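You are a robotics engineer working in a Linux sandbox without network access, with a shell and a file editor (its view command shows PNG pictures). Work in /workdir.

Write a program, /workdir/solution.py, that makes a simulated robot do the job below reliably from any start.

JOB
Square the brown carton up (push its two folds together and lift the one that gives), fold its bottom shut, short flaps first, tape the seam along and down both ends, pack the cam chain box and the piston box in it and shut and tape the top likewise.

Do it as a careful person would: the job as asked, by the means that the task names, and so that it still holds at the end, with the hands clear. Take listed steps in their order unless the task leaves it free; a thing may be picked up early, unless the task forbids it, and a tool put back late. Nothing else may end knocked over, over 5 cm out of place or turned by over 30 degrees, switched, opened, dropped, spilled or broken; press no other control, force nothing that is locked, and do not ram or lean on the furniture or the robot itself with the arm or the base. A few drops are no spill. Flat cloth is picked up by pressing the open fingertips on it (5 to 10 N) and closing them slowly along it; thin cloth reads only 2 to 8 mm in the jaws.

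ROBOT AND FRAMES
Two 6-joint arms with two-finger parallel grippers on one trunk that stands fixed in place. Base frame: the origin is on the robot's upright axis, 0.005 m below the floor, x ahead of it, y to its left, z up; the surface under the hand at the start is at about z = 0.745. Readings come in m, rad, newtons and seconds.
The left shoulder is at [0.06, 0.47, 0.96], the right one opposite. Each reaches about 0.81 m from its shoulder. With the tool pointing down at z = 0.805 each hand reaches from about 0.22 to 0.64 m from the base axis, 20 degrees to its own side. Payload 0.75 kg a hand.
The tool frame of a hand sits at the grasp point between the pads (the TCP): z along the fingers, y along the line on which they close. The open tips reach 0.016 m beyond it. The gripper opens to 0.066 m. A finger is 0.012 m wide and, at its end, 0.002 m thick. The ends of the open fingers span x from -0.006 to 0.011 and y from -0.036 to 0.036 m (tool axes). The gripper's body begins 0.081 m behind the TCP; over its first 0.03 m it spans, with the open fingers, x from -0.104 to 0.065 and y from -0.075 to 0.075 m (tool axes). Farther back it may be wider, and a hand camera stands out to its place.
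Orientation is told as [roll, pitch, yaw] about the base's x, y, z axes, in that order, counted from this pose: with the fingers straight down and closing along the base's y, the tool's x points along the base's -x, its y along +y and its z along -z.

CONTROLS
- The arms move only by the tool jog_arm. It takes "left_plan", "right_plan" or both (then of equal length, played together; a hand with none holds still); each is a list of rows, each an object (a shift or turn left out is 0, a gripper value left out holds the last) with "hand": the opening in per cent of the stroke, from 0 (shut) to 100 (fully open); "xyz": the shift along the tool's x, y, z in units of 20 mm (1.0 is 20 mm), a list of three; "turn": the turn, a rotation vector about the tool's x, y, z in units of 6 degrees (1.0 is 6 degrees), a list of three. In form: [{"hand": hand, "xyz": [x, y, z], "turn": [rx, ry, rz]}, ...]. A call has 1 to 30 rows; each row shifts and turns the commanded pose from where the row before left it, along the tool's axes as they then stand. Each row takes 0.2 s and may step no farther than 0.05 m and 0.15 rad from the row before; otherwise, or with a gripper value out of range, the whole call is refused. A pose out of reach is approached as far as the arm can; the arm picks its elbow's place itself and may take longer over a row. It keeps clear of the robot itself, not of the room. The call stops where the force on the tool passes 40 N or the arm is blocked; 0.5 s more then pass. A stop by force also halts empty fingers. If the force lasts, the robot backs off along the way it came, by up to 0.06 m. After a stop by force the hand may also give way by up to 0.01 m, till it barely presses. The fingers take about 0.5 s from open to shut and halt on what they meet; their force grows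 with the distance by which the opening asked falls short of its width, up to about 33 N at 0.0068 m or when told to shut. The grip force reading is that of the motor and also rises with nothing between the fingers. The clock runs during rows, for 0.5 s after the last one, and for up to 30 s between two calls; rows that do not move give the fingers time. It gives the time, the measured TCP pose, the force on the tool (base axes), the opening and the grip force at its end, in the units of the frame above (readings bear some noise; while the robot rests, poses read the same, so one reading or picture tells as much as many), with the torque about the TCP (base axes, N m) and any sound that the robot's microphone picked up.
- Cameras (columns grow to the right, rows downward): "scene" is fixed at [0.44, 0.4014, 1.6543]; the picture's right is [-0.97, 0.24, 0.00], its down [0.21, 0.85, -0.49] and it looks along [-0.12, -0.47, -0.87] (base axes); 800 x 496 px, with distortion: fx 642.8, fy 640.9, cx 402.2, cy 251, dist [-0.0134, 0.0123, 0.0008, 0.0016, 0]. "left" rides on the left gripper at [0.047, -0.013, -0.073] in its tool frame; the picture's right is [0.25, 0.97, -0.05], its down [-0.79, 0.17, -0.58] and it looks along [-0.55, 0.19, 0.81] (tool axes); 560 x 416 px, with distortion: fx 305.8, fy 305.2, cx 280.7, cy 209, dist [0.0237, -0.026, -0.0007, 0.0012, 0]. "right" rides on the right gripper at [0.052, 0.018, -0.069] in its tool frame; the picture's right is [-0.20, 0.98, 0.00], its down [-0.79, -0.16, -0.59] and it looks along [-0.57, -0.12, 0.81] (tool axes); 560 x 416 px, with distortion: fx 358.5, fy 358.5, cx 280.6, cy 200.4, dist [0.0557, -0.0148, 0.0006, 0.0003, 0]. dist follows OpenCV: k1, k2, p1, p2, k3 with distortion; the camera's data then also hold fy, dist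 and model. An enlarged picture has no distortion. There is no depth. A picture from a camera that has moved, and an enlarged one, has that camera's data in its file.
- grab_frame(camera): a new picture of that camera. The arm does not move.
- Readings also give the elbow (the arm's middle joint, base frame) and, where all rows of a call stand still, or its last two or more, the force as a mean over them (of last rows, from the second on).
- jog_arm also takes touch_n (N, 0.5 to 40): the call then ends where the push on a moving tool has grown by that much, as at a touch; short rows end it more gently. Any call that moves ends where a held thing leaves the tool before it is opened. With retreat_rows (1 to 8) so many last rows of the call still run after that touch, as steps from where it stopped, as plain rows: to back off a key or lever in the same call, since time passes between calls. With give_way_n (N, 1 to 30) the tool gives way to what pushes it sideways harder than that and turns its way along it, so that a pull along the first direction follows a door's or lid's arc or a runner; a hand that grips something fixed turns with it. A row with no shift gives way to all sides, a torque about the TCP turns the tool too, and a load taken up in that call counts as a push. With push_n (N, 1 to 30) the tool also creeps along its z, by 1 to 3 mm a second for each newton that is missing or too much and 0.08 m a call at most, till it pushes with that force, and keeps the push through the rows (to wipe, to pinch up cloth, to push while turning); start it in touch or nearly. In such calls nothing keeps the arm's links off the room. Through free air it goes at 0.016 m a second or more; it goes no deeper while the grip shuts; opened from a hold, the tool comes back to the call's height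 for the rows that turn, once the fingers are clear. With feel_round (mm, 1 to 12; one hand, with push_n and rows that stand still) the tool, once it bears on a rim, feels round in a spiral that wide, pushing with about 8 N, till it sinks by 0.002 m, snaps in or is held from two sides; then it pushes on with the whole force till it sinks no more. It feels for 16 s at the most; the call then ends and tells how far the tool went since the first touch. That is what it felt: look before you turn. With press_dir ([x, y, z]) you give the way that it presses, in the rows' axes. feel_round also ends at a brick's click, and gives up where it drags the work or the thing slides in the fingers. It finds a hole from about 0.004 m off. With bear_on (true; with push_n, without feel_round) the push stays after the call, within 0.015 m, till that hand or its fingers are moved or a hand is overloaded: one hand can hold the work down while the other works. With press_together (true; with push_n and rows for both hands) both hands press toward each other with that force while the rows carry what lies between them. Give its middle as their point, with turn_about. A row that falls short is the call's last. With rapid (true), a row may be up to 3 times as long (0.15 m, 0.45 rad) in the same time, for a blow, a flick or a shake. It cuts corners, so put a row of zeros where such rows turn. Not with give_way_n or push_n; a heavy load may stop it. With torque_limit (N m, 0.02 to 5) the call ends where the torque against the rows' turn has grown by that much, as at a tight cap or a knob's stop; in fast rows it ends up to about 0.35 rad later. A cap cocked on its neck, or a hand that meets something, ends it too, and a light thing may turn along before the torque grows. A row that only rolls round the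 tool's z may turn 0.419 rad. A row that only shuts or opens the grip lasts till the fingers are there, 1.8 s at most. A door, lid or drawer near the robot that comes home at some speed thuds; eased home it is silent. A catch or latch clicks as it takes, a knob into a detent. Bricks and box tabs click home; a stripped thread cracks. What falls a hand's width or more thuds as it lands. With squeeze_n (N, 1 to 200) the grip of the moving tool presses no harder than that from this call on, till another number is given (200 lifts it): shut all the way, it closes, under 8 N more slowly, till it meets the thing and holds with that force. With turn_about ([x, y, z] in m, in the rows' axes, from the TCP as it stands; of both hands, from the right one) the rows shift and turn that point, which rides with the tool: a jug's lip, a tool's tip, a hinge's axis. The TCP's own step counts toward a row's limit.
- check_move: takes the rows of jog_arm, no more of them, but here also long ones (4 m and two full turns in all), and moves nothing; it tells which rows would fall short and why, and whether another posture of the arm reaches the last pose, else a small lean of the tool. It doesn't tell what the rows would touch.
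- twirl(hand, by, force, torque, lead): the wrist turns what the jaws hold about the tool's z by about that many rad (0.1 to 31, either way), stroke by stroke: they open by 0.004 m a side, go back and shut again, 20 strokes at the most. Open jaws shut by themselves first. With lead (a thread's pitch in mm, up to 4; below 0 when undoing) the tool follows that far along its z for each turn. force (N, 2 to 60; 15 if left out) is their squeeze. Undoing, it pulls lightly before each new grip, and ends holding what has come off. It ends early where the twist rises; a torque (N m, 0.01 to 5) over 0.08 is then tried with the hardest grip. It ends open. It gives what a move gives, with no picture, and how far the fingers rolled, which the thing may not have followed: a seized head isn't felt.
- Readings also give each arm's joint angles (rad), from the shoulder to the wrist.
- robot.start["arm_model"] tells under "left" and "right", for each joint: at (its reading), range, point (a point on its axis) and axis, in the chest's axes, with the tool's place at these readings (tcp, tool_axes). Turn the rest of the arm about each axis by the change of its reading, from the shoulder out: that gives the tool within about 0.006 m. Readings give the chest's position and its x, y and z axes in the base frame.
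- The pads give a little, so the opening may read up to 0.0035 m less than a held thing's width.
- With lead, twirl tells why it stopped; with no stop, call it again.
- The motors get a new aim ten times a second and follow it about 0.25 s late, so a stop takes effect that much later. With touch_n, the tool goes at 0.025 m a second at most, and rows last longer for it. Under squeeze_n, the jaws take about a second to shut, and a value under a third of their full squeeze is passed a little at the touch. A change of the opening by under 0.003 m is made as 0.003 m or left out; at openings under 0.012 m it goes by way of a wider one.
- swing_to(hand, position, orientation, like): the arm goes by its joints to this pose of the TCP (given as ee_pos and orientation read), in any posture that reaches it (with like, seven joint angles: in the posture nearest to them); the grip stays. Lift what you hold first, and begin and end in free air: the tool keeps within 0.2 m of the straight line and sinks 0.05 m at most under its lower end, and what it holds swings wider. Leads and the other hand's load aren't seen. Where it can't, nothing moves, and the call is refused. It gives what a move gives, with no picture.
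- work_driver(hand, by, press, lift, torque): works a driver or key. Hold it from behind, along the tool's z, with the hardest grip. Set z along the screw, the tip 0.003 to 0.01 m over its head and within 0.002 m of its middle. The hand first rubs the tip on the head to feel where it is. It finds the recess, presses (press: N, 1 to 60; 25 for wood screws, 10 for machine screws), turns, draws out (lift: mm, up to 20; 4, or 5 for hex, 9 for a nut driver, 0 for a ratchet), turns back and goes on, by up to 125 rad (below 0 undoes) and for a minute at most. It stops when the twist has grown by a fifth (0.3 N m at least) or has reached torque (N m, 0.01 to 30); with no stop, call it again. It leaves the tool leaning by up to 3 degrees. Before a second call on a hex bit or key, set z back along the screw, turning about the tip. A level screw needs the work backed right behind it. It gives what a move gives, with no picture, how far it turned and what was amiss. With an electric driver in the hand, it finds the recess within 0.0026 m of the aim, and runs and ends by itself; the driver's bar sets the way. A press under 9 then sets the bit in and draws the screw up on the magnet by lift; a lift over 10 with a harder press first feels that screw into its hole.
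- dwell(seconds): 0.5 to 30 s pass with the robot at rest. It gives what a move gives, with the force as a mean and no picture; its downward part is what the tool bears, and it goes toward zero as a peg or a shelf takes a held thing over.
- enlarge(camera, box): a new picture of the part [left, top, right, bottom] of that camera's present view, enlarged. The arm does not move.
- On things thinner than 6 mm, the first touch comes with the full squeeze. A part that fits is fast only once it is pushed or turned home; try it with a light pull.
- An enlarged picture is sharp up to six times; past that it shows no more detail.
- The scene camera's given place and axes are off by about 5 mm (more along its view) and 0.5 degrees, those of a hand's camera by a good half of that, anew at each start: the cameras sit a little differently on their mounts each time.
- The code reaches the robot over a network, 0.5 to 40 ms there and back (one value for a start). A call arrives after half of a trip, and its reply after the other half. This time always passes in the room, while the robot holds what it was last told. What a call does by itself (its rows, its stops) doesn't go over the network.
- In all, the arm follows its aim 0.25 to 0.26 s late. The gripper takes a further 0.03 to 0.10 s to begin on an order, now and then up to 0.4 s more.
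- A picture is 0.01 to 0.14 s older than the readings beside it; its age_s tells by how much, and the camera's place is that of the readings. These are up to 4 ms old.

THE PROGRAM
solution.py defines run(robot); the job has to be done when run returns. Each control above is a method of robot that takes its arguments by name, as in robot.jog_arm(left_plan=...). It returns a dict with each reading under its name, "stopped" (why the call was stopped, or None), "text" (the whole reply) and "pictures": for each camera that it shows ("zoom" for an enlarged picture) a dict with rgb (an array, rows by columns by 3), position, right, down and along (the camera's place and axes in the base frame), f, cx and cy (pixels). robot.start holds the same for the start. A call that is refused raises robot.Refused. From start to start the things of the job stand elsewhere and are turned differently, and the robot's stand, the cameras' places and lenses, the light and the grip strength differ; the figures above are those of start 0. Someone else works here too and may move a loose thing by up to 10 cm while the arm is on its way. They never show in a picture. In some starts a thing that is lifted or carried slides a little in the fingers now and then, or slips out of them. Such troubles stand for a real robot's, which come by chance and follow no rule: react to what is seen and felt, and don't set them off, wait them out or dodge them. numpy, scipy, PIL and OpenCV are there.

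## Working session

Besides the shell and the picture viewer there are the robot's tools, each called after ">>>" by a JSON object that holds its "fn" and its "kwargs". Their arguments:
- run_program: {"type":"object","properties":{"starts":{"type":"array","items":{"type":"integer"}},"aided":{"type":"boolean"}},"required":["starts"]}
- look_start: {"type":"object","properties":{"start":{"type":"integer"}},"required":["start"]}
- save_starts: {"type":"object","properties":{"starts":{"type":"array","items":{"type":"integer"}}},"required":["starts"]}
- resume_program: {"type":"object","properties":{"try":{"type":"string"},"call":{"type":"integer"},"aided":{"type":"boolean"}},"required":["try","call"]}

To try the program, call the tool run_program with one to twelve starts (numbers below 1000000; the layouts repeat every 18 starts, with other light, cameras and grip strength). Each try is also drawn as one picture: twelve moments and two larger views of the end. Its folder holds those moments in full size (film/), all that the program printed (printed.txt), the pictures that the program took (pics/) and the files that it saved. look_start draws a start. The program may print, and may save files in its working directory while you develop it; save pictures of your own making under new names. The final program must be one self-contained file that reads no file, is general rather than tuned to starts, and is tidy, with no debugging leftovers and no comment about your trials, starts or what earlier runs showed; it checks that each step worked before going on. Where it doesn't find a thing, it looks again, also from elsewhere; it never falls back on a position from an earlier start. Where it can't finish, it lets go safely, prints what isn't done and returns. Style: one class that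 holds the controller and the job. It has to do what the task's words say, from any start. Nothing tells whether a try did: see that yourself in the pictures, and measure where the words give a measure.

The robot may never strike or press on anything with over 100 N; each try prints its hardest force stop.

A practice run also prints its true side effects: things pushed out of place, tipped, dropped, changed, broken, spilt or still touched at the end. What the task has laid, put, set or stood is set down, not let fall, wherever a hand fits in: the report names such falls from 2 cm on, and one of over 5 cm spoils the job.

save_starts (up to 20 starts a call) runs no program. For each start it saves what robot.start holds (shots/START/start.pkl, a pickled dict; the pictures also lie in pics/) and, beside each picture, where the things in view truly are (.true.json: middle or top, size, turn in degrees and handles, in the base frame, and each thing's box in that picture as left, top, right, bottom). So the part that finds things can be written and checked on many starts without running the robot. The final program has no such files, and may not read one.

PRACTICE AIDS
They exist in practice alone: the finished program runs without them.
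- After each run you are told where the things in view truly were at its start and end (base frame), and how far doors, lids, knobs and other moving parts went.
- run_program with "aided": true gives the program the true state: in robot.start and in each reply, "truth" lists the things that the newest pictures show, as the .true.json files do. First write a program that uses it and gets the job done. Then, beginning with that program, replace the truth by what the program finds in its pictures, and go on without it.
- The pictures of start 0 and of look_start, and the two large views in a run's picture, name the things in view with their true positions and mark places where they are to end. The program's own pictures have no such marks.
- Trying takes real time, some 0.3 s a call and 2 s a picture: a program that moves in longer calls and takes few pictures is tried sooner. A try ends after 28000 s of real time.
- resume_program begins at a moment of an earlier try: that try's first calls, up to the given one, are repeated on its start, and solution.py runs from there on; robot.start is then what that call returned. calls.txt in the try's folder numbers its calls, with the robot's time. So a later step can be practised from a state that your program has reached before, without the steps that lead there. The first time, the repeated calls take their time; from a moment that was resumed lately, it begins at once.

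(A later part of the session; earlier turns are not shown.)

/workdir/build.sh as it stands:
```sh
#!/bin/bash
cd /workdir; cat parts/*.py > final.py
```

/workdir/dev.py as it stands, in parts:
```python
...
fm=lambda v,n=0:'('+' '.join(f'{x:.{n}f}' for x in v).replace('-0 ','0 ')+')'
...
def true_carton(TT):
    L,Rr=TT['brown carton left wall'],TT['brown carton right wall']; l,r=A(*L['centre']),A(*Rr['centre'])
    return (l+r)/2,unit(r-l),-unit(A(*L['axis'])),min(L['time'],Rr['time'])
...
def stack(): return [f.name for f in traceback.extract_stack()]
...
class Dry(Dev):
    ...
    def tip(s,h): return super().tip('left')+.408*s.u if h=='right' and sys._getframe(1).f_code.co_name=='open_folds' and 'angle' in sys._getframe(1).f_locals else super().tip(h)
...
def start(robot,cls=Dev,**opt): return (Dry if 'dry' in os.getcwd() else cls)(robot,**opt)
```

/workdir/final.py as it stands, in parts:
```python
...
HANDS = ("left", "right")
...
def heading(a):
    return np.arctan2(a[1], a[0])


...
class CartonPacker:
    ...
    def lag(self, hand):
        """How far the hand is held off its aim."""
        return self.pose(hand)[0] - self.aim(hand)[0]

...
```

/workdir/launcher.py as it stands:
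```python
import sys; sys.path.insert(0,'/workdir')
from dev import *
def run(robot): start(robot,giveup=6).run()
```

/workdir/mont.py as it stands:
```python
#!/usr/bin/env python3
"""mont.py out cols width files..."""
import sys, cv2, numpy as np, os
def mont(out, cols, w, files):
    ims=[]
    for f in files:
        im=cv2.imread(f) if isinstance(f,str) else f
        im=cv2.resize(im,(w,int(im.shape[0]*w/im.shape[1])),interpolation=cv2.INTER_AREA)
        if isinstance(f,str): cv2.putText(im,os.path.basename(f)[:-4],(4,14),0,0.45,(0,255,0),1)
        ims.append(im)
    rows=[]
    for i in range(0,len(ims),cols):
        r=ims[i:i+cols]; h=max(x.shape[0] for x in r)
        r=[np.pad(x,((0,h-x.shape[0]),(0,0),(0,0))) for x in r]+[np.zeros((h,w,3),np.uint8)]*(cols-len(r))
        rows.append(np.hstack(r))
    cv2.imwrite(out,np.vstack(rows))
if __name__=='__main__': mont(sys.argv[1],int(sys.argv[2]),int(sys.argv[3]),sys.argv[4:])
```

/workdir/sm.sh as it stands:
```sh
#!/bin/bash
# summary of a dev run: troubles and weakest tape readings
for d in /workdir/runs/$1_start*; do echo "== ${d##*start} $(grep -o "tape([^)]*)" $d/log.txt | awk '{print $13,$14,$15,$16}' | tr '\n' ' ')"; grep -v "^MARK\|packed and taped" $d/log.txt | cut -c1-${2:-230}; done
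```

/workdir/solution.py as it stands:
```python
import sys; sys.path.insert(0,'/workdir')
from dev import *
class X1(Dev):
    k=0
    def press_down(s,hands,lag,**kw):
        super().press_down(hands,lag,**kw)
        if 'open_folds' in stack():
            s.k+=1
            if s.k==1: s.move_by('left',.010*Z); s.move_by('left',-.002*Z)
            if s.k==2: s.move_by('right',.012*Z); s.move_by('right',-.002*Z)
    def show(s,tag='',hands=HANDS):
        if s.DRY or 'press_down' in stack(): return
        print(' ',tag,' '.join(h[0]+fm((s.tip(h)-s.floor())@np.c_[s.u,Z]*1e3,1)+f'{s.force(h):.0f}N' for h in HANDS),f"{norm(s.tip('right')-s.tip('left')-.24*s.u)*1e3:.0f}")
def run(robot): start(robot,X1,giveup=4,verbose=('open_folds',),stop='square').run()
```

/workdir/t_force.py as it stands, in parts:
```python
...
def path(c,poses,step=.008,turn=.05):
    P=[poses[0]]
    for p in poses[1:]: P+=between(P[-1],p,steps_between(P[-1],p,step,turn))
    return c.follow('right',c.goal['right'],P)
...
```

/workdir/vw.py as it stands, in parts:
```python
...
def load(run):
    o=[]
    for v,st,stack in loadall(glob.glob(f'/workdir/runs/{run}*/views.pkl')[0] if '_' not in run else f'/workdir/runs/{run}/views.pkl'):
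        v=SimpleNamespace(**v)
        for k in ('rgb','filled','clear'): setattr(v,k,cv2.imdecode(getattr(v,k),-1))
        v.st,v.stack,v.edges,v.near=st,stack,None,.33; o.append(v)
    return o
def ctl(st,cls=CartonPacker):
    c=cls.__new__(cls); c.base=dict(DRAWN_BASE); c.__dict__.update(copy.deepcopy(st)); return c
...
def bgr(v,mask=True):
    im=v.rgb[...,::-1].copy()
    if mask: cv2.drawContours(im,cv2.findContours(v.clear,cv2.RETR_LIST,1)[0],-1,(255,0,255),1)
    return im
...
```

```bash
cd /workdir; ./build.sh; cp launcher.py solution.py; rm -rf bak/parts_093; cp -r parts bak/parts_093; python3 dry.py 087_start61 | cut -c1-300; df -h . | tail -1
```

```text
087_start61 ok setting  l.Ft:1;fold_long_flaps  l.Ft:5;take_gun  r.right:-80;tape_seam  r.arm:4 l.arm:3;put_gun_back  r.right:-108;packC  l.Fm:-4;packP  l.Fm:5;short2  r.Ft:0;take_gun  r.right:-80;tape_seam  r.arm:3 l.arm:3;put_gun_back  r.right:-108
/dev/vda        252G   16G   66G  20% /
```

>>> {"fn": "run_program", "kwargs": {"starts": [70,71,72,73,74,75,76,77,78,79,83,84], "aided": true}}

```text
start 70: the program ran to its end; ended at 1502 s after 769 calls; force stops 0; side effects: none; picture: runs/093_start70/film.png
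truly, at the start (base frame, m): brown carton middle [0.411, -0.143, 0.75], turned -78.0 degrees; cam chain box middle [0.353, 0.13, 0.761], turned 103.0 degrees; brown carton inside top [0.368, -0.152, 0.837], turned -78.0 degrees; piston box middle [0.489, 0.237, 0.773], turned 22.0 degrees; brown carton left bottom flap middle [0.316, -0.128, 0.757], turned to 0.0 degrees (shut 90.0, open 0.0); brown carton front bottom flap middle [0.32, -0.163, 0.75], turned to 0.0 degrees (shut 90.0, open 0.0); brown carton left wall middle [0.404, -0.108, 0.757], turned to 2.0 degrees (shut 90.0, open 0.0); brown carton back bottom flap middle [0.356, -0.329, 0.76], turned to 0.0 degrees (shut 90.0, open 0.0); brown carton left top flap middle [0.491, -0.089, 0.757], turned to 0.0 degrees (shut 90.0, open 0.0); brown carton front top flap middle [0.503, -0.122, 0.75], turned to 0.0 degrees (shut 90.0, open 0.0); brown carton back wall middle [0.448, -0.309, 0.76], turned to 178.0 degrees (shut 90.0, open 0.0); brown carton right bottom flap middle [0.368, -0.362, 0.753], turned to -0.0 degrees (shut 90.0, open 0.0); brown carton right wall middle [0.455, -0.343, 0.753], turned to 2.0 degrees (shut 90.0, open 0.0); brown carton back top flap middle [0.539, -0.288, 0.76], turned to 0.0 degrees (shut 90.0, open 0.0); brown carton right top flap middle [0.543, -0.323, 0.753], turned to -0.0 degrees (shut 90.0, open 0.0)
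truly, at the end (base frame, m): brown carton middle [0.465, -0.019, 0.801], turned -49.0 degrees; red tape gun middle [0.469, -0.509, 0.777], turned -24.0 degrees; blue work t-shirt middle [0.492, -0.756, 0.792], its own corners (two of the hem, then the upper outer ends) [[0.433, -0.846, 0.75], [0.457, -0.818, 0.75], [0.514, -0.858, 0.779], [0.501, -0.855, 0.752]], the middle of its top edge [0.525, -0.694, 0.818], 13% lying open
truly, parts that move: brown carton left bottom flap turns from 90 (shut) to 0 (open) degrees: 0 at the start, 0 to 150.9 on the way, 89.7 at the end; brown carton front bottom flap turns from 90 (shut) to 0 (open) degrees: 0 at the start, 0 to 90.3 on the way, 90 at the end; brown carton left wall turns from 90 (shut) to 0 (open) degrees: 2 at the start, 2 to 132.7 on the way, 87.9 at the end; brown carton back bottom flap turns from 90 (shut) to 0 (open) degrees: 0 at the start, 0 to 90.3 on the way, 90 at the end; brown carton left top flap turns from 90 (shut) to 0 (open) degrees: 0 at the start, 0 to 152.3 on the way, 93 at the end; brown carton front top flap turns from 90 (shut) to 0 (open) degrees: 0 at the start, 0 to 90.4 on the way, 90.3 at the end; brown carton back wall turns from 90 (shut) to 0 (open) degrees: 178 at the start, 47.3 to 178 on the way, 92.1 at the end; brown carton right bottom flap turns from 90 (shut) to 0 (open) degrees: -0 at the start, -0 to 147.4 on the way, 89.7 at the end

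start 71: the program ran to its end; ended at 1627 s after 827 calls; force stops 0; side effects: none; picture: runs/093_start71/film.png
truly, at the start (base frame, m): brown carton middle [0.446, -0.138, 0.732], turned -94.0 degrees; cam chain box middle [0.485, 0.074, 0.743], turned -92.0 degrees; brown carton inside top [0.402, -0.134, 0.818], turned -94.0 degrees; piston box middle [0.594, 0.092, 0.755], turned 120.0 degrees; brown carton back wall middle [0.433, -0.307, 0.742], turned to 178.0 degrees (shut 90.0, open 0.0); brown carton back bottom flap middle [0.34, -0.3, 0.742], turned to 0.0 degrees (shut 90.0, open 0.0); brown carton front bottom flap middle [0.353, -0.13, 0.732], turned to 0.0 degrees (shut 90.0, open 0.0); brown carton left wall middle [0.449, -0.103, 0.739], turned to 2.0 degrees (shut 90.0, open 0.0); brown carton left bottom flap middle [0.359, -0.096, 0.739], turned to 0.0 degrees (shut 90.0, open 0.0); brown carton back top flap middle [0.527, -0.314, 0.742], turned to 0.0 degrees (shut 90.0, open 0.0); brown carton front top flap middle [0.54, -0.145, 0.732], turned to 0.0 degrees (shut 90.0, open 0.0); brown carton left top flap middle [0.539, -0.11, 0.739], turned to 0.0 degrees (shut 90.0, open 0.0); red tape gun middle [0.399, -0.57, 0.759], turned 6.0 degrees
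truly, at the end (base frame, m): brown carton middle [0.461, -0.015, 0.782], turned -50.0 degrees; red tape gun middle [0.479, -0.554, 0.759], turned 9.0 degrees
truly, parts that move: brown carton back wall turns from 90 (shut) to 0 (open) degrees: 178 at the start, 48.4 to 178 on the way, 92.1 at the end; brown carton back bottom flap turns from 90 (shut) to 0 (open) degrees: 0 at the start, 0 to 90.3 on the way, 90 at the end; brown carton front bottom flap turns from 90 (shut) to 0 (open) degrees: 0 at the start, 0 to 90.3 on the way, 90 at the end; brown carton left wall turns from 90 (shut) to 0 (open) degrees: 2 at the start, 2 to 131.6 on the way, 87.9 at the end; brown carton left bottom flap turns from 90 (shut) to 0 (open) degrees: 0 at the start, 0 to 148.8 on the way, 89.7 at the end; brown carton back top flap turns from 90 (shut) to 0 (open) degrees: 0 at the start, -1.8 to 90.3 on the way, 90.2 at the end; brown carton front top flap turns from 90 (shut) to 0 (open) degrees: 0 at the start, 0 to 90.3 on the way, 90.3 at the end; brown carton left top flap turns from 90 (shut) to 0 (open) degrees: 0 at the start, 0 to 152.2 on the way, 92.9 at the end

start 72: the program ran to its end; ended at 1535 s after 804 calls; force stops 0; side effects: none; picture: runs/093_start72/film.png
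truly, at the start (base frame, m): brown carton middle [0.364, -0.133, 0.747], turned -97.0 degrees; cam chain box middle [0.354, 0.149, 0.759], turned -94.0 degrees; brown carton inside top [0.32, -0.128, 0.834], turned -97.0 degrees; piston box middle [0.491, 0.141, 0.77], turned 86.0 degrees; brown carton left wall middle [0.368, -0.098, 0.754], turned to 2.0 degrees (shut 90.0, open 0.0); brown carton left bottom flap middle [0.279, -0.087, 0.754], turned to 0.0 degrees (shut 90.0, open 0.0); brown carton front bottom flap middle [0.271, -0.122, 0.747], turned to 0.0 degrees (shut 90.0, open 0.0); brown carton back wall middle [0.345, -0.302, 0.757], turned to 178.0 degrees (shut 90.0, open 0.0); brown carton back bottom flap middle [0.251, -0.291, 0.757], turned to 0.0 degrees (shut 90.0, open 0.0); brown carton left top flap middle [0.458, -0.108, 0.754], turned to 0.0 degrees (shut 90.0, open 0.0); brown carton front top flap middle [0.458, -0.144, 0.747], turned to 0.0 degrees (shut 90.0, open 0.0); brown carton back top flap middle [0.438, -0.313, 0.757], turned to 0.0 degrees (shut 90.0, open 0.0); carton leaflet middle [0.67, -0.22, 0.878], turned -119.0 degrees
truly, at the end (base frame, m): brown carton middle [0.417, -0.027, 0.798], turned -52.0 degrees; red tape gun middle [0.398, -0.505, 0.774], turned 25.0 degrees; blue work t-shirt middle [0.473, -0.783, 0.791], its own corners (two of the hem, then the upper outer ends) [[0.414, -0.872, 0.747], [0.437, -0.844, 0.747], [0.495, -0.885, 0.776], [0.481, -0.882, 0.749]], the middle of its top edge [0.504, -0.729, 0.824], 12% lying open
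truly, parts that move: brown carton left wall turns from 90 (shut) to 0 (open) degrees: 2 at the start, 2 to 132.5 on the way, 87.9 at the end; brown carton left bottom flap turns from 90 (shut) to 0 (open) degrees: 0 at the start, 0 to 151.1 on the way, 89.7 at the end; brown carton front bottom flap turns from 90 (shut) to 0 (open) degrees: 0 at the start, 0 to 90.3 on the way, 90 at the end; brown carton back wall turns from 90 (shut) to 0 (open) degrees: 178 at the start, 47.5 to 178 on the way, 92.1 at the end; brown carton back bottom flap turns from 90 (shut) to 0 (open) degrees: 0 at the start, 0 to 90.3 on the way, 90 at the end; brown carton left top flap turns from 90 (shut) to 0 (open) degrees: 0 at the start, 0 to 151.9 on the way, 92.7 at the end; brown carton front top flap turns from 90 (shut) to 0 (open) degrees: 0 at the start, 0 to 90.3 on the way, 90.3 at the end; brown carton back top flap turns from 90 (shut) to 0 (open) degrees: 0 at the start, -3 to 90.3 on the way, 90.2 at the end

start 73: the program ran to its end; ended at 749 s after 375 calls; force stops 0; side effects: none; picture: runs/093_start73/film.png
truly, at the start (base frame, m): brown carton middle [0.497, -0.258, 0.749], turned -125.0 degrees; cam chain box middle [0.376, 0.102, 0.76], turned 91.0 degrees; brown carton inside top [0.461, -0.232, 0.835], turned -125.0 degrees; piston box middle [0.536, 0.017, 0.772], turned 150.0 degrees; brown carton back bottom flap middle [0.322, -0.342, 0.758], turned to 0.0 degrees (shut 90.0, open 0.0); brown carton front bottom flap middle [0.42, -0.204, 0.749], turned to 0.0 degrees (shut 90.0, open 0.0); brown carton left bottom flap middle [0.444, -0.177, 0.755], turned to 0.0 degrees (shut 90.0, open 0.0); brown carton back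 wall middle [0.398, -0.397, 0.758], turned to 178.0 degrees (shut 90.0, open 0.0); brown carton left wall middle [0.517, -0.23, 0.755], turned to 2.0 degrees (shut 90.0, open 0.0); brown carton back top flap middle [0.475, -0.451, 0.758], turned to 0.0 degrees (shut 90.0, open 0.0); brown carton front top flap middle [0.573, -0.313, 0.749], turned to 0.0 degrees (shut 90.0, open 0.0); brown carton left top flap middle [0.591, -0.282, 0.755], turned to 0.0 degrees (shut 90.0, open 0.0)
truly, at the end (base frame, m): cam chain box middle [0.516, 0.285, 0.76], turned -177.0 degrees; brown carton inside top [0.546, -0.103, 0.835], turned -170.0 degrees; piston box middle [0.537, 0.194, 0.772], turned 174.0 degrees; red tape gun middle [0.447, -0.693, 0.776], turned 27.0 degrees
truly, parts that move: brown carton back bottom flap turns from 90 (shut) to 0 (open) degrees: 0 at the start, 0 to 0 on the way, 0 at the end; brown carton front bottom flap turns from 90 (shut) to 0 (open) degrees: 0 at the start, 0 to 0 on the way, -0 at the end; brown carton left bottom flap turns from 90 (shut) to 0 (open) degrees: 0 at the start, 0 to 0.3 on the way, 0.3 at the end; brown carton back wall turns from 90 (shut) to 0 (open) degrees: 178 at the start, 178 to 178 on the way, 178 at the end; brown carton left wall turns from 90 (shut) to 0 (open) degrees: 2 at the start, 2 to 2 on the way, 2 at the end; brown carton back top flap turns from 90 (shut) to 0 (open) degrees: 0 at the start, 0 to 0 on the way, 0 at the end; brown carton front top flap turns from 90 (shut) to 0 (open) degrees: 0 at the start, 0 to 0 on the way, 0 at the end; brown carton left top flap turns from 90 (shut) to 0 (open) degrees: 0 at the start, 0 to 0 on the way, 0 at the end

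start 74: the program ran to its end; ended at 1581 s after 806 calls; force stops 0; side effects: none; picture: runs/093_start74/film.png
truly, at the start (base frame, m): brown carton middle [0.295, -0.158, 0.742], turned -87.0 degrees; cam chain box middle [0.333, 0.177, 0.754], turned -95.0 degrees; brown carton inside top [0.251, -0.161, 0.829], turned -87.0 degrees; piston box middle [0.463, 0.18, 0.765], turned -123.0 degrees; brown carton back wall middle [0.305, -0.328, 0.752], turned to 178.0 degrees (shut 90.0, open 0.0); brown carton back top flap middle [0.398, -0.323, 0.752], turned to 0.0 degrees (shut 90.0, open 0.0); brown carton front top flap middle [0.389, -0.153, 0.742], turned to 0.0 degrees (shut 90.0, open 0.0); brown carton left wall middle [0.293, -0.123, 0.749], turned to 2.0 degrees (shut 90.0, open 0.0); brown carton left top flap middle [0.383, -0.118, 0.749], turned to 0.0 degrees (shut 90.0, open 0.0); brown carton back bottom flap middle [0.211, -0.333, 0.752], turned to 0.0 degrees (shut 90.0, open 0.0); brown carton front bottom flap middle [0.202, -0.163, 0.742], turned to 0.0 degrees (shut 90.0, open 0.0); brown carton left bottom flap middle [0.204, -0.128, 0.749], turned to 0.0 degrees (shut 90.0, open 0.0); red tape gun middle [0.464, -0.524, 0.769], turned 9.0 degrees; carton leaflet middle [0.682, -0.117, 0.873], turned -84.0 degrees
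truly, at the end (base frame, m): brown carton middle [0.448, -0.017, 0.793], turned -50.0 degrees; red tape gun middle [0.47, -0.52, 0.769], turned 9.0 degrees; blue work t-shirt middle [0.533, -0.749, 0.786], its own corners (two of the hem, then the upper outer ends) [[0.486, -0.845, 0.742], [0.506, -0.814, 0.742], [0.568, -0.848, 0.771], [0.554, -0.846, 0.744]], the middle of its top edge [0.558, -0.692, 0.819], 12% lying open
truly, parts that move: brown carton back wall turns from 90 (shut) to 0 (open) degrees: 178 at the start, 49.4 to 178 on the way, 92.2 at the end; brown carton back top flap turns from 90 (shut) to 0 (open) degrees: 0 at the start, -2.9 to 90.3 on the way, 90.2 at the end; brown carton front top flap turns from 90 (shut) to 0 (open) degrees: 0 at the start, -0.4 to 90.3 on the way, 90.3 at the end; brown carton left wall turns from 90 (shut) to 0 (open) degrees: 2 at the start, 2 to 130.6 on the way, 87.8 at the end; brown carton left top flap turns from 90 (shut) to 0 (open) degrees: 0 at the start, 0 to 155.4 on the way, 95 at the end; brown carton back bottom flap turns from 90 (shut) to 0 (open) degrees: 0 at the start, 0 to 90.3 on the way, 90 at the end; brown carton front bottom flap turns from 90 (shut) to 0 (open) degrees: 0 at the start, 0 to 90.3 on the way, 90 at the end; brown carton left bottom flap turns from 90 (shut) to 0 (open) degrees: 0 at the start, 0 to 149.3 on the way, 89.7 at the end

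start 75: the program ran to its end; ended at 1575 s after 819 calls; force stops 0; side effects: none; picture: runs/093_start75/film.png
truly, at the start (base frame, m): brown carton middle [0.43, -0.106, 0.733], turned -80.0 degrees; cam chain box middle [0.368, 0.182, 0.745], turned -74.0 degrees; brown carton inside top [0.386, -0.114, 0.82], turned -80.0 degrees; piston box middle [0.574, 0.228, 0.756], turned -116.0 degrees; brown carton left bottom flap middle [0.335, -0.087, 0.74], turned to 0.0 degrees (shut 90.0, open 0.0); brown carton front bottom flap middle [0.338, -0.123, 0.733], turned to 0.0 degrees (shut 90.0, open 0.0); brown carton left wall middle [0.424, -0.071, 0.74], turned to 2.0 degrees (shut 90.0, open 0.0); brown carton back bottom flap middle [0.368, -0.29, 0.743], turned to 0.0 degrees (shut 90.0, open 0.0); brown carton back wall middle [0.46, -0.273, 0.743], turned to 178.0 degrees (shut 90.0, open 0.0); brown carton left top flap middle [0.512, -0.056, 0.74], turned to 0.0 degrees (shut 90.0, open 0.0); brown carton front top flap middle [0.522, -0.089, 0.733], turned to 0.0 degrees (shut 90.0, open 0.0); brown carton back top flap middle [0.552, -0.257, 0.743], turned to 0.0 degrees (shut 90.0, open 0.0); red tape gun middle [0.442, -0.512, 0.761], turned 15.0 degrees
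truly, at the end (base frame, m): brown carton middle [0.461, -0.016, 0.784], turned -50.0 degrees; red tape gun middle [0.448, -0.508, 0.761], turned 14.0 degrees
truly, parts that move: brown carton left bottom flap turns from 90 (shut) to 0 (open) degrees: 0 at the start, 0 to 149.9 on the way, 89.7 at the end; brown carton front bottom flap turns from 90 (shut) to 0 (open) degrees: 0 at the start, 0 to 90.3 on the way, 90 at the end; brown carton left wall turns from 90 (shut) to 0 (open) degrees: 2 at the start, 2 to 132.7 on the way, 87.8 at the end; brown carton back bottom flap turns from 90 (shut) to 0 (open) degrees: 0 at the start, 0 to 90.3 on the way, 90 at the end; brown carton back wall turns from 90 (shut) to 0 (open) degrees: 178 at the start, 47.3 to 178 on the way, 92.2 at the end; brown carton left top flap turns from 90 (shut) to 0 (open) degrees: 0 at the start, 0 to 151.2 on the way, 92.3 at the end; brown carton front top flap turns from 90 (shut) to 0 (open) degrees: 0 at the start, -0.6 to 90.3 on the way, 90.3 at the end; brown carton back top flap turns from 90 (shut) to 0 (open) degrees: 0 at the start, -2 to 90.3 on the way, 90.2 at the end

start 76: the program ran to its end; ended at 1626 s after 840 calls; force stops 0; side effects: none; picture: runs/093_start76/film.png
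truly, at the start (base frame, m): brown carton middle [0.372, -0.147, 0.743], turned -98.0 degrees; cam chain box middle [0.385, 0.217, 0.755], turned 124.0 degrees; brown carton inside top [0.328, -0.141, 0.83], turned -98.0 degrees; piston box middle [0.521, 0.166, 0.767], turned 78.0 degrees; brown carton left bottom flap middle [0.288, -0.1, 0.75], turned to 0.0 degrees (shut 90.0, open 0.0); brown carton left wall middle [0.377, -0.112, 0.75], turned to 2.0 degrees (shut 90.0, open 0.0); brown carton front bottom flap middle [0.279, -0.134, 0.743], turned to 0.0 degrees (shut 90.0, open 0.0); brown carton left top flap middle [0.466, -0.125, 0.75], turned to 0.0 degrees (shut 90.0, open 0.0); brown carton back bottom flap middle [0.255, -0.302, 0.753], turned to 0.0 degrees (shut 90.0, open 0.0); brown carton front top flap middle [0.465, -0.16, 0.743], turned to 0.0 degrees (shut 90.0, open 0.0); brown carton back wall middle [0.348, -0.315, 0.753], turned to 178.0 degrees (shut 90.0, open 0.0); brown carton back top flap middle [0.441, -0.329, 0.753], turned to 0.0 degrees (shut 90.0, open 0.0)
truly, at the end (base frame, m): brown carton middle [0.453, -0.017, 0.794], turned -49.0 degrees; red tape gun middle [0.457, -0.558, 0.771], turned 0.0 degrees; blue work t-shirt middle [0.531, -0.806, 0.787], its own corners (two of the hem, then the upper outer ends) [[0.473, -0.895, 0.743], [0.496, -0.867, 0.743], [0.554, -0.908, 0.772], [0.54, -0.905, 0.745]], the middle of its top edge [0.562, -0.752, 0.82], 12% lying open
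truly, parts that move: brown carton left bottom flap turns from 90 (shut) to 0 (open) degrees: 0 at the start, 0 to 150 on the way, 89.7 at the end; brown carton left wall turns from 90 (shut) to 0 (open) degrees: 2 at the start, 2 to 132 on the way, 87.9 at the end; brown carton front bottom flap turns from 90 (shut) to 0 (open) degrees: 0 at the start, 0 to 90.3 on the way, 90 at the end; brown carton left top flap turns from 90 (shut) to 0 (open) degrees: 0 at the start, 0 to 154.8 on the way, 94.5 at the end; brown carton back bottom flap turns from 90 (shut) to 0 (open) degrees: 0 at the start, 0 to 90.3 on the way, 90 at the end; brown carton front top flap turns from 90 (shut) to 0 (open) degrees: 0 at the start, -0.7 to 90.3 on the way, 90.3 at the end; brown carton back wall turns from 90 (shut) to 0 (open) degrees: 178 at the start, 48.1 to 178 on the way, 92.1 at the end; brown carton back top flap turns from 90 (shut) to 0 (open) degrees: 0 at the start, -2.1 to 90.3 on the way, 90.2 at the end

start 77: the program ran to its end; ended at 1464 s after 738 calls; force stops 0; side effects: none; picture: runs/093_start77/film.png
truly, at the start (base frame, m): brown carton middle [0.422, -0.101, 0.742], turned -87.0 degrees; cam chain box middle [0.325, 0.145, 0.753], turned 5.0 degrees; brown carton inside top [0.377, -0.103, 0.828], turned -87.0 degrees; piston box middle [0.479, 0.146, 0.764], turned -108.0 degrees; brown carton front bottom flap middle [0.328, -0.106, 0.742], turned to 0.0 degrees (shut 90.0, open 0.0); brown carton left bottom flap middle [0.33, -0.071, 0.749], turned to 0.0 degrees (shut 90.0, open 0.0); brown carton back bottom flap middle [0.337, -0.276, 0.751], turned to 0.0 degrees (shut 90.0, open 0.0); brown carton left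 wall middle [0.42, -0.066, 0.749], turned to 2.0 degrees (shut 90.0, open 0.0); brown carton back wall middle [0.431, -0.271, 0.751], turned to 178.0 degrees (shut 90.0, open 0.0); brown carton left top flap middle [0.509, -0.061, 0.749], turned to 0.0 degrees (shut 90.0, open 0.0); brown carton front top flap middle [0.515, -0.096, 0.742], turned to 0.0 degrees (shut 90.0, open 0.0); brown carton back top flap middle [0.525, -0.265, 0.751], turned to 0.0 degrees (shut 90.0, open 0.0)
truly, at the end (base frame, m): brown carton middle [0.459, -0.012, 0.792], turned -49.0 degrees; red tape gun middle [0.499, -0.521, 0.769], turned -10.0 degrees
truly, parts that move: brown carton front bottom flap turns from 90 (shut) to 0 (open) degrees: 0 at the start, 0 to 90.3 on the way, 90 at the end; brown carton left bottom flap turns from 90 (shut) to 0 (open) degrees: 0 at the start, 0 to 149.7 on the way, 89.7 at the end; brown carton back bottom flap turns from 90 (shut) to 0 (open) degrees: 0 at the start, 0 to 90.3 on the way, 90 at the end; brown carton left wall turns from 90 (shut) to 0 (open) degrees: 2 at the start, 2 to 132.3 on the way, 87.8 at the end; brown carton back wall turns from 90 (shut) to 0 (open) degrees: 178 at the start, 47.7 to 178 on the way, 92.2 at the end; brown carton left top flap turns from 90 (shut) to 0 (open) degrees: 0 at the start, 0 to 154.2 on the way, 94.2 at the end; brown carton front top flap turns from 90 (shut) to 0 (open) degrees: 0 at the start, 0 to 90.3 on the way, 90.3 at the end; brown carton back top flap turns from 90 (shut) to 0 (open) degrees: 0 at the start, -1.3 to 90.3 on the way, 90.2 at the end

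start 78: the program ran to its end; ended at 1531 s after 779 calls; force stops 0; side effects: none; picture: runs/093_start78/film.png
truly, at the start (base frame, m): brown carton middle [0.392, -0.082, 0.745], turned -64.0 degrees; cam chain box middle [0.279, 0.212, 0.757], turned -91.0 degrees; brown carton inside top [0.352, -0.101, 0.831], turned -64.0 degrees; piston box middle [0.379, 0.214, 0.769], turned 114.0 degrees; brown carton left bottom flap middle [0.295, -0.09, 0.752], turned to 0.0 degrees (shut 90.0, open 0.0); brown carton front bottom flap middle [0.307, -0.123, 0.745], turned to 0.0 degrees (shut 90.0, open 0.0); brown carton left wall middle [0.376, -0.05, 0.752], turned to 2.0 degrees (shut 90.0, open 0.0); brown carton back bottom flap middle [0.382, -0.276, 0.754], turned to 0.0 degrees (shut 90.0, open 0.0); brown carton back wall middle [0.467, -0.234, 0.754], turned to 178.0 degrees (shut 90.0, open 0.0); brown carton right bottom flap middle [0.401, -0.305, 0.748], turned to -0.0 degrees (shut 90.0, open 0.0); brown carton left top flap middle [0.457, -0.011, 0.752], turned to 0.0 degrees (shut 90.0, open 0.0); brown carton front top flap middle [0.476, -0.04, 0.745], turned to 0.0 degrees (shut 90.0, open 0.0); brown carton right wall middle [0.482, -0.266, 0.748], turned to 2.0 degrees (shut 90.0, open 0.0); brown carton back top flap middle [0.551, -0.193, 0.754], turned to 0.0 degrees (shut 90.0, open 0.0); brown carton right top flap middle [0.563, -0.226, 0.748], turned to -0.0 degrees (shut 90.0, open 0.0)
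truly, at the end (base frame, m): brown carton middle [0.462, -0.011, 0.795], turned -48.0 degrees; red tape gun middle [0.464, -0.509, 0.772], turned 9.0 degrees; yellow towel middle [0.537, 0.454, 0.775], its own corners [[0.5, 0.445, 0.748], [0.448, 0.373, 0.766], [0.556, 0.338, 0.802], [0.598, 0.571, 0.762]], 26% lying open; blue towel tub middle [0.514, 0.451, 0.771], turned -85.0 degrees
truly, parts that move: brown carton left bottom flap turns from 90 (shut) to 0 (open) degrees: 0 at the start, 0 to 148.1 on the way, 89.7 at the end; brown carton front bottom flap turns from 90 (shut) to 0 (open) degrees: 0 at the start, 0 to 90.3 on the way, 90 at the end; brown carton left wall turns from 90 (shut) to 0 (open) degrees: 2 at the start, 2 to 131.9 on the way, 88.3 at the end; brown carton back bottom flap turns from 90 (shut) to 0 (open) degrees: 0 at the start, 0 to 90.3 on the way, 90 at the end; brown carton back wall turns from 90 (shut) to 0 (open) degrees: 178 at the start, 48.1 to 178 on the way, 91.7 at the end; brown carton right bottom flap turns from 90 (shut) to 0 (open) degrees: -0 at the start, -0 to 145.8 on the way, 89.7 at the end; brown carton left top flap turns from 90 (shut) to 0 (open) degrees: 0 at the start, 0 to 153.6 on the way, 93.8 at the end; brown carton front top flap turns from 90 (shut) to 0 (open) degrees: 0 at the start, -0.1 to 90.3 on the way, 90.3 at the end

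start 79: the program ran to its end; ended at 1577 s after 817 calls; force stops 0; side effects: none; picture: runs/093_start79/film.png
truly, at the start (base frame, m): brown carton middle [0.41, -0.241, 0.746], turned -112.0 degrees; cam chain box middle [0.371, -0.027, 0.758], turned 129.0 degrees; brown carton inside top [0.369, -0.224, 0.833], turned -112.0 degrees; piston box middle [0.475, -0.024, 0.769], turned -16.0 degrees; brown carton left bottom flap middle [0.339, -0.175, 0.753], turned to 0.0 degrees (shut 90.0, open 0.0); brown carton back wall middle [0.348, -0.399, 0.756], turned to 178.0 degrees (shut 90.0, open 0.0); brown carton front bottom flap middle [0.323, -0.206, 0.746], turned to 0.0 degrees (shut 90.0, open 0.0); brown carton left wall middle [0.423, -0.208, 0.753], turned to 2.0 degrees (shut 90.0, open 0.0); brown carton back bottom flap middle [0.26, -0.364, 0.756], turned to 0.0 degrees (shut 90.0, open 0.0); brown carton back top flap middle [0.435, -0.433, 0.756], turned to 0.0 degrees (shut 90.0, open 0.0); brown carton front top flap middle [0.497, -0.275, 0.746], turned to 0.0 degrees (shut 90.0, open 0.0); brown carton left top flap middle [0.507, -0.241, 0.753], turned to 0.0 degrees (shut 90.0, open 0.0); blue towel tub middle [0.695, 0.201, 0.774], turned -105.0 degrees; carton leaflet middle [0.714, -0.404, 0.877], turned -118.0 degrees; yellow towel middle [0.719, 0.197, 0.777], its own corners [[0.687, 0.214, 0.749], [0.61, 0.144, 0.761], [0.683, 0.16, 0.776], [0.815, 0.284, 0.762]], 21% lying open
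truly, at the end (base frame, m): brown carton middle [0.46, -0.014, 0.797], turned -48.0 degrees; red tape gun middle [0.317, -0.708, 0.773], turned -15.0 degrees
truly, parts that move: brown carton left bottom flap turns from 90 (shut) to 0 (open) degrees: 0 at the start, 0 to 146.6 on the way, 89.7 at the end; brown carton back wall turns from 90 (shut) to 0 (open) degrees: 178 at the start, 48.8 to 178 on the way, 91.9 at the end; brown carton front bottom flap turns from 90 (shut) to 0 (open) degrees: 0 at the start, 0 to 90.3 on the way, 90 at the end; brown carton left wall turns from 90 (shut) to 0 (open) degrees: 2 at the start, 2 to 131.2 on the way, 88.1 at the end; brown carton back bottom flap turns from 90 (shut) to 0 (open) degrees: 0 at the start, 0 to 90.3 on the way, 90 at the end; brown carton back top flap turns from 90 (shut) to 0 (open) degrees: 0 at the start, -1.4 to 90.3 on the way, 90.2 at the end; brown carton front top flap turns from 90 (shut) to 0 (open) degrees: 0 at the start, 0 to 90.3 on the way, 90.3 at the end; brown carton left top flap turns from 90 (shut) to 0 (open) degrees: 0 at the start, 0 to 149.5 on the way, 91.1 at the end

start 83: the program ran to its end; ended at 1436 s after 714 calls; force stops 0; side effects: none; picture: runs/093_start83/film.png
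truly, at the start (base frame, m): cam chain box middle [0.256, 0.292, 0.749], turned -129.0 degrees; brown carton inside top [0.337, -0.023, 0.824], turned -85.0 degrees; piston box middle [0.37, 0.272, 0.761], turned 125.0 degrees; brown carton front bottom flap middle [0.288, -0.027, 0.737], turned to 0.0 degrees (shut 90.0, open 0.0); brown carton left bottom flap middle [0.289, 0.008, 0.744], turned to 0.0 degrees (shut 90.0, open 0.0); brown carton back bottom flap middle [0.304, -0.196, 0.747], turned to 0.0 degrees (shut 90.0, open 0.0); brown carton left wall middle [0.378, 0.017, 0.744], turned to 2.0 degrees (shut 90.0, open 0.0); brown carton back wall middle [0.398, -0.187, 0.747], turned to 178.0 degrees (shut 90.0, open 0.0); brown carton right bottom flap middle [0.311, -0.231, 0.74], turned to -0.0 degrees (shut 90.0, open 0.0); brown carton right wall middle [0.401, -0.223, 0.74], turned to 2.0 degrees (shut 90.0, open 0.0); brown carton front top flap middle [0.475, -0.009, 0.737], turned to 0.0 degrees (shut 90.0, open 0.0); brown carton left top flap middle [0.468, 0.025, 0.744], turned to 0.0 degrees (shut 90.0, open 0.0); brown carton back top flap middle [0.491, -0.178, 0.747], turned to 0.0 degrees (shut 90.0, open 0.0); brown carton right top flap middle [0.49, -0.214, 0.74], turned to -0.0 degrees (shut 90.0, open 0.0); carton leaflet middle [0.727, 0.074, 0.868], turned -81.0 degrees
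truly, at the end (base frame, m): brown carton middle [0.465, -0.016, 0.788], turned -49.0 degrees; yellow towel middle [0.459, 0.583, 0.766], its own corners [[0.422, 0.566, 0.74], [0.383, 0.484, 0.759], [0.429, 0.525, 0.768], [0.51, 0.718, 0.762]], 25% lying open; blue towel tub middle [0.433, 0.574, 0.765], turned -75.0 degrees
truly, parts that move: brown carton front bottom flap turns from 90 (shut) to 0 (open) degrees: 0 at the start, 0 to 90.3 on the way, 90 at the end; brown carton left bottom flap turns from 90 (shut) to 0 (open) degrees: 0 at the start, 0 to 150.2 on the way, 89.7 at the end; brown carton back bottom flap turns from 90 (shut) to 0 (open) degrees: 0 at the start, 0 to 90.3 on the way, 90 at the end; brown carton left wall turns from 90 (shut) to 0 (open) degrees: 2 at the start, 2 to 132.9 on the way, 87.9 at the end; brown carton back wall turns from 90 (shut) to 0 (open) degrees: 178 at the start, 47.1 to 178 on the way, 92.1 at the end; brown carton right bottom flap turns from 90 (shut) to 0 (open) degrees: -0 at the start, -0 to 148 on the way, 89.7 at the end; brown carton right wall turns from 90 (shut) to 0 (open) degrees: 2 at the start, 2 to 132.9 on the way, 87.9 at the end; brown carton front top flap turns from 90 (shut) to 0 (open) degrees: 0 at the start, 0 to 90.3 on the way, 90.3 at the end

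start 84: the program ran to its end; ended at 1411 s after 715 calls; force stops 0; side effects: none; picture: runs/093_start84/film.png
truly, at the start (base frame, m): brown carton middle [0.467, -0.086, 0.747], turned -106.0 degrees; cam chain box middle [0.379, 0.217, 0.759], turned 36.0 degrees; brown carton inside top [0.424, -0.074, 0.833], turned -106.0 degrees; piston box middle [0.533, 0.221, 0.771], turned 130.0 degrees; brown carton back bottom flap middle [0.329, -0.223, 0.757], turned to 0.0 degrees (shut 90.0, open 0.0); brown carton front bottom flap middle [0.377, -0.06, 0.747], turned to 0.0 degrees (shut 90.0, open 0.0); brown carton left bottom flap middle [0.39, -0.027, 0.754], turned to 0.0 degrees (shut 90.0, open 0.0); brown carton back wall middle [0.419, -0.249, 0.757], turned to 178.0 degrees (shut 90.0, open 0.0); brown carton left wall middle [0.477, -0.053, 0.754], turned to 2.0 degrees (shut 90.0, open 0.0); brown carton back top flap middle [0.509, -0.276, 0.757], turned to 0.0 degrees (shut 90.0, open 0.0); brown carton front top flap middle [0.557, -0.113, 0.747], turned to 0.0 degrees (shut 90.0, open 0.0); brown carton left top flap middle [0.563, -0.078, 0.754], turned to 0.0 degrees (shut 90.0, open 0.0); blue towel tub middle [0.629, 0.498, 0.773], turned -91.0 degrees
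truly, at the end (base frame, m): brown carton middle [0.47, -0.013, 0.797], turned -49.0 degrees; red tape gun middle [0.515, -0.467, 0.774], turned 0.0 degrees
truly, parts that move: brown carton back bottom flap turns from 90 (shut) to 0 (open) degrees: 0 at the start, 0 to 90.3 on the way, 90 at the end; brown carton front bottom flap turns from 90 (shut) to 0 (open) degrees: 0 at the start, 0 to 90.3 on the way, 90 at the end; brown carton left bottom flap turns from 90 (shut) to 0 (open) degrees: 0 at the start, 0 to 147.1 on the way, 89.7 at the end; brown carton back wall turns from 90 (shut) to 0 (open) degrees: 178 at the start, 47.6 to 178 on the way, 92.1 at the end; brown carton left wall turns from 90 (shut) to 0 (open) degrees: 2 at the start, 2 to 132.4 on the way, 87.9 at the end; brown carton back top flap turns from 90 (shut) to 0 (open) degrees: 0 at the start, -2.8 to 90.3 on the way, 90.2 at the end; brown carton front top flap turns from 90 (shut) to 0 (open) degrees: 0 at the start, 0 to 90.3 on the way, 90.3 at the end; brown carton left top flap turns from 90 (shut) to 0 (open) degrees: 0 at the start, 0 to 152 on the way, 92.9 at the end
```

```bash
cd /workdir; ./sm.sh 093 330
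```

```text
== 70 72 72 41 42) 73 74 51 46) 
== 71 83 85 39 37) 86 82 51 52) 
FAIL ['pack:1336', 'lay_in:1322', 'pick_box:1241', 'play:643']  cam43 cam61 cam86 cam86(-2 0 1 0) cam87    l(0 0 0)(0 -1 -1)N r(0 0 0)(4 1 1)N  
Trouble: a move was stopped (stopped in row 5 (left hand): the held thing left the tool; the commanded pose is now the measured one).
== 72 101 99 31 34) 95 81 56 59) 
== 73 
FAIL ['drag_flat:1379', 'find:1083']  car84 car28 car43 car31 car36 car31 car38    l(-3 2 2)(10 5 6)N r(-1 1 1)(10 -6 9)N  
Trouble: the carton is not to be seen.
FAIL ['find:1083']  car32 car40 car31 car34 car32 car34    l(-2 -2 0)(9 5 7)N r(1 2 1)(11 -7 8)N  
Trouble: the carton is not to be seen.
FAIL ['find:1083']  car32 car38 car31 car37 car32 car34    l(-3 -1 2)(10 6 5)N r(-1 2 1)(11 -7 9)N  
Trouble: the carton is not to be seen.
Not done: squaring the carton up; standing it bottom up; folding the bottom's short flaps; shutting and taping the bottom; laying it on its side; standing it top up; packing the cam chain box; packing the piston box; folding the top's short flaps; shutting and taping the top.
== 74 54 52 32 34) 57 55 36 38) 
FAIL ['pack:1336', 'lay_in:1322', 'pick_box:1233', 'confirm:1103']  cam54 cam56 cam89 cam89(-2 -1 0 1) cam77    l(-1 -1 2)(-9 5 6)N r(0 1 1)(-16 -5 -7)N  
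Trouble: the cam chain box is no longer where it was.
== 75 77 75 45 54) 76 74 62 58) 
FAIL ['pack:1336', 'lay_in:1322', 'pick_box:1233', 'confirm:1103']  cam50 cam51 cam90 cam90(-5 -2 0 1) cam86    l(-1 1 -0)(-10 3 5)N r(-1 1 1)(-13 -3 -5)N  
Trouble: the cam chain box is no longer where it was.
== 76 80 84 28 26) 71 66 37 30) 
FAIL ['park_box:1289', 'pick_box:1233', 'confirm:1103']  pis30 pis37 pis39 pis50 pis95 pis95 pis94(1 0 0 -1) pis93    l(1 -2 0)(5 -1 5)N r(0 0 0)(-1 2 -3)N  
Trouble: the piston box is no longer where it was.
FAIL ['pack:1336', 'lay_in:1322', 'pick_box:1241', 'play:643']  pis58 pis96 pis95 pis46 pis53 pis57 pis95(1 0 1 -0) pis95    l(0 -1 -0)(-6 4 -3)N r(0 0 0)(-1 1 -3)N  
Trouble: a move was stopped (stopped in row 5 (left hand): the held thing left the tool; the commanded pose is now the measured one).
== 77 75 73 21 37) 65 62 33 36) 
== 78 54 53 42 50) 54 49 52 52) 
== 79 69 65 43 40) 62 56 58 58) 
== 83 48 52 63 47) 61 63 52 51) 
== 84 101 98 51 51) 87 86 57 50) 
```

```bash
cd /workdir; cut -c1-250 runs/093_start73/log.txt | head -6; python3 - <<'E'
from vw import *
V=load('093_start73')
W=[v for v in V if 'drag_flat' in v.stack]
for i,v in enumerate(W[:12]):
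    m,u,_,t=true_carton(v.st['TT']); print(i,v.camera,v.st['reply']['time_s'],t,fm(m*1e3),f"{heading(u)/D:.0f}",'believed',fm(v.st['middle']*1e3),f"{heading(v.st['u'])/D:.0f}")
c=ctl(W[0].st); print([c.tip(h) for h in HANDS])
mont('view/a.png',3,440,[bgr(W[i],False) for i in (1,2,3,4,5,8)])
E
grep -H "placing" runs/*start{1,19,37,55}/log.txt | cut -c1-150 | grep -v "(8\|(9" | tail
```

```text
MARK survey @170.5@ w2 b[0 0 0 0] t[0 0 0 0]  car80 car91(3 1 1 0) gun78(6 -1 1 -1) cam50 cam66 cam87 cam54 cam66 cam87(2 1 2 0) pis41 pis36 pis38 pis30 pis30 pis28 pis52 pis85 pis83 pis31 pis30 pis27 pis33 pis32 pis31(1 1 2 -1) lea99 x395 z748 15s  
MARK setting @215.6@   pis59 pis92 pis92 pis92(-2 0 0 0) pis92  
MARK setting @254.5@   cam57 cam65 cam82 cam81(-1 0 0 0) cam90  
MARK placing @285.5@   car78 car86(-13 55 0 -16)  
FAIL ['drag_flat:1379', 'find:1083']  car84 car28 car43 car31 car36 car31 car38    l(-3 2 2)(10 5 6)N r(-1 1 1)(10 -6 9)N  
Trouble: the carton is not to be seen.
0 left 261.5 89.0 (448 -328 754) -125 believed (450 -327 755) -125
1 right 261.5 89.0 (448 -328 754) -125 believed (450 -327 755) -125
2 scene 261.5 89.0 (448 -328 754) -125 believed (450 -327 755) -125
3 left 277.5 89.0 (444 -279 754) -114 believed (423 -201 755) -125
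4 right 283.7 89.0 (444 -279 754) -114 believed (423 -201 755) -125
5 scene 283.7 89.0 (444 -279 754) -114 believed (423 -201 755) -125
6 left 297.0 89.0 (444 -279 754) -114 believed (434 -224 755) -130
7 right 297.0 89.0 (444 -279 754) -114 believed (434 -224 755) -130
8 scene 297.0 89.0 (444 -279 754) -114 believed (434 -224 755) -130
9 left 319.9 89.0 (484 -283 754) -127 believed (395 -75 755) -90
10 right 327.0 89.0 (484 -283 754) -127 believed (395 -75 755) -90
11 scene 327.0 89.0 (484 -283 754) -127 believed (395 -75 755) -90
[array([0.5236, 0.2863, 0.8547]), array([ 0.4502, -0.325 ,  0.8169])]
runs/077_start1/log.txt:MARK placing @282.4@   car83 car88(-14 57 0 -17)  
runs/077_start1/log.txt:MARK placing @324.2@   car88 car88(7 113 0 2)  
runs/086_start55/log.txt:MARK placing @287.6@   car84 car91(-1 0 0 0)  
runs/086_start55/log.txt:MARK placing @332.4@   car86 car89(-1 0 0 0)  grep: runs/*start19/log.txt: No such file or directory
grep: runs/*start37/log.txt: No such file or directory
```

View /workdir/view/a.png

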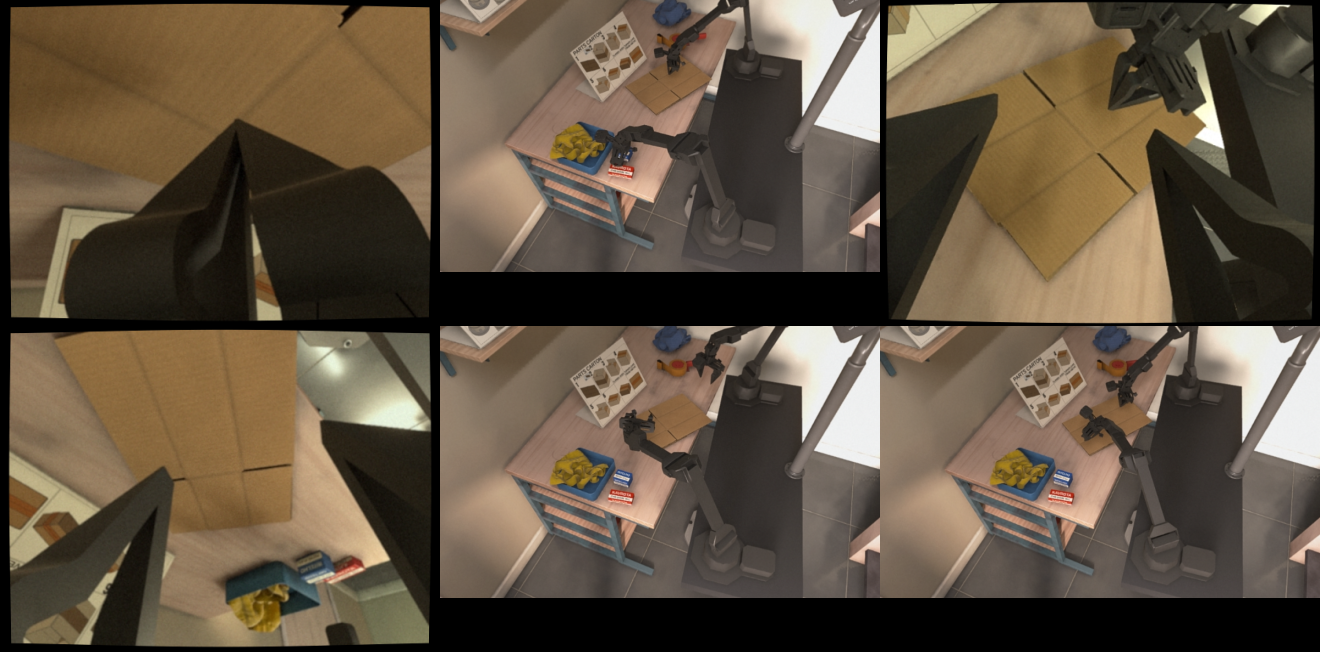

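```bash
cd /workdir; grep " 285.5 s" runs/093_start73/calls.txt; awk '$2>296 && $2<320' runs/093_start73/calls.txt | tr '\n' ';'; cat > solution.py <<'E'
import sys; sys.path.insert(0,'/workdir')
from dev import *
class X1(Dev):
    def show(s,tag='',hands=HANDS):
        if s.DRY: return
        print(' ',tag,' '.join(h[0]+fm((s.tip(h)-s.table*Z)*1e3,1)+fm(s.lag(h)*1e3,1)+fm(s.reply[h+'_wrist_force'])+'N' for h in HANDS))
    def take_reply(s,r):
        super().take_reply(r)
        if 'drag_flat' in stack() and 'move' in stack(): s.show()
def run(robot): start(robot,X1,giveup=1,stop='placing').run()
E
N=$(grep " 285.5 s dwell" runs/093_start73/calls.txt | cut -d' ' -f1); python3 dry.py 093_start73:$N
```

```text
160 285.5 s dwell
164 297.0 s jog_arm;165 297.0 s grab_frame;166 297.1 s grab_frame;167 297.1 s grab_frame;168 299.6 s jog_arm;169 300.3 s jog_arm;170 301.1 s jog_arm;171 301.8 s jog_arm;172 302.5 s jog_arm;173 309.1 s jog_arm;174 311.8 s jog_arm;175 317.7 s jog_arm;176 319.9 s jog_arm;177 319.9 s grab_frame;093_start73 ok placing  l.Ft:2 l.Fm:1
```

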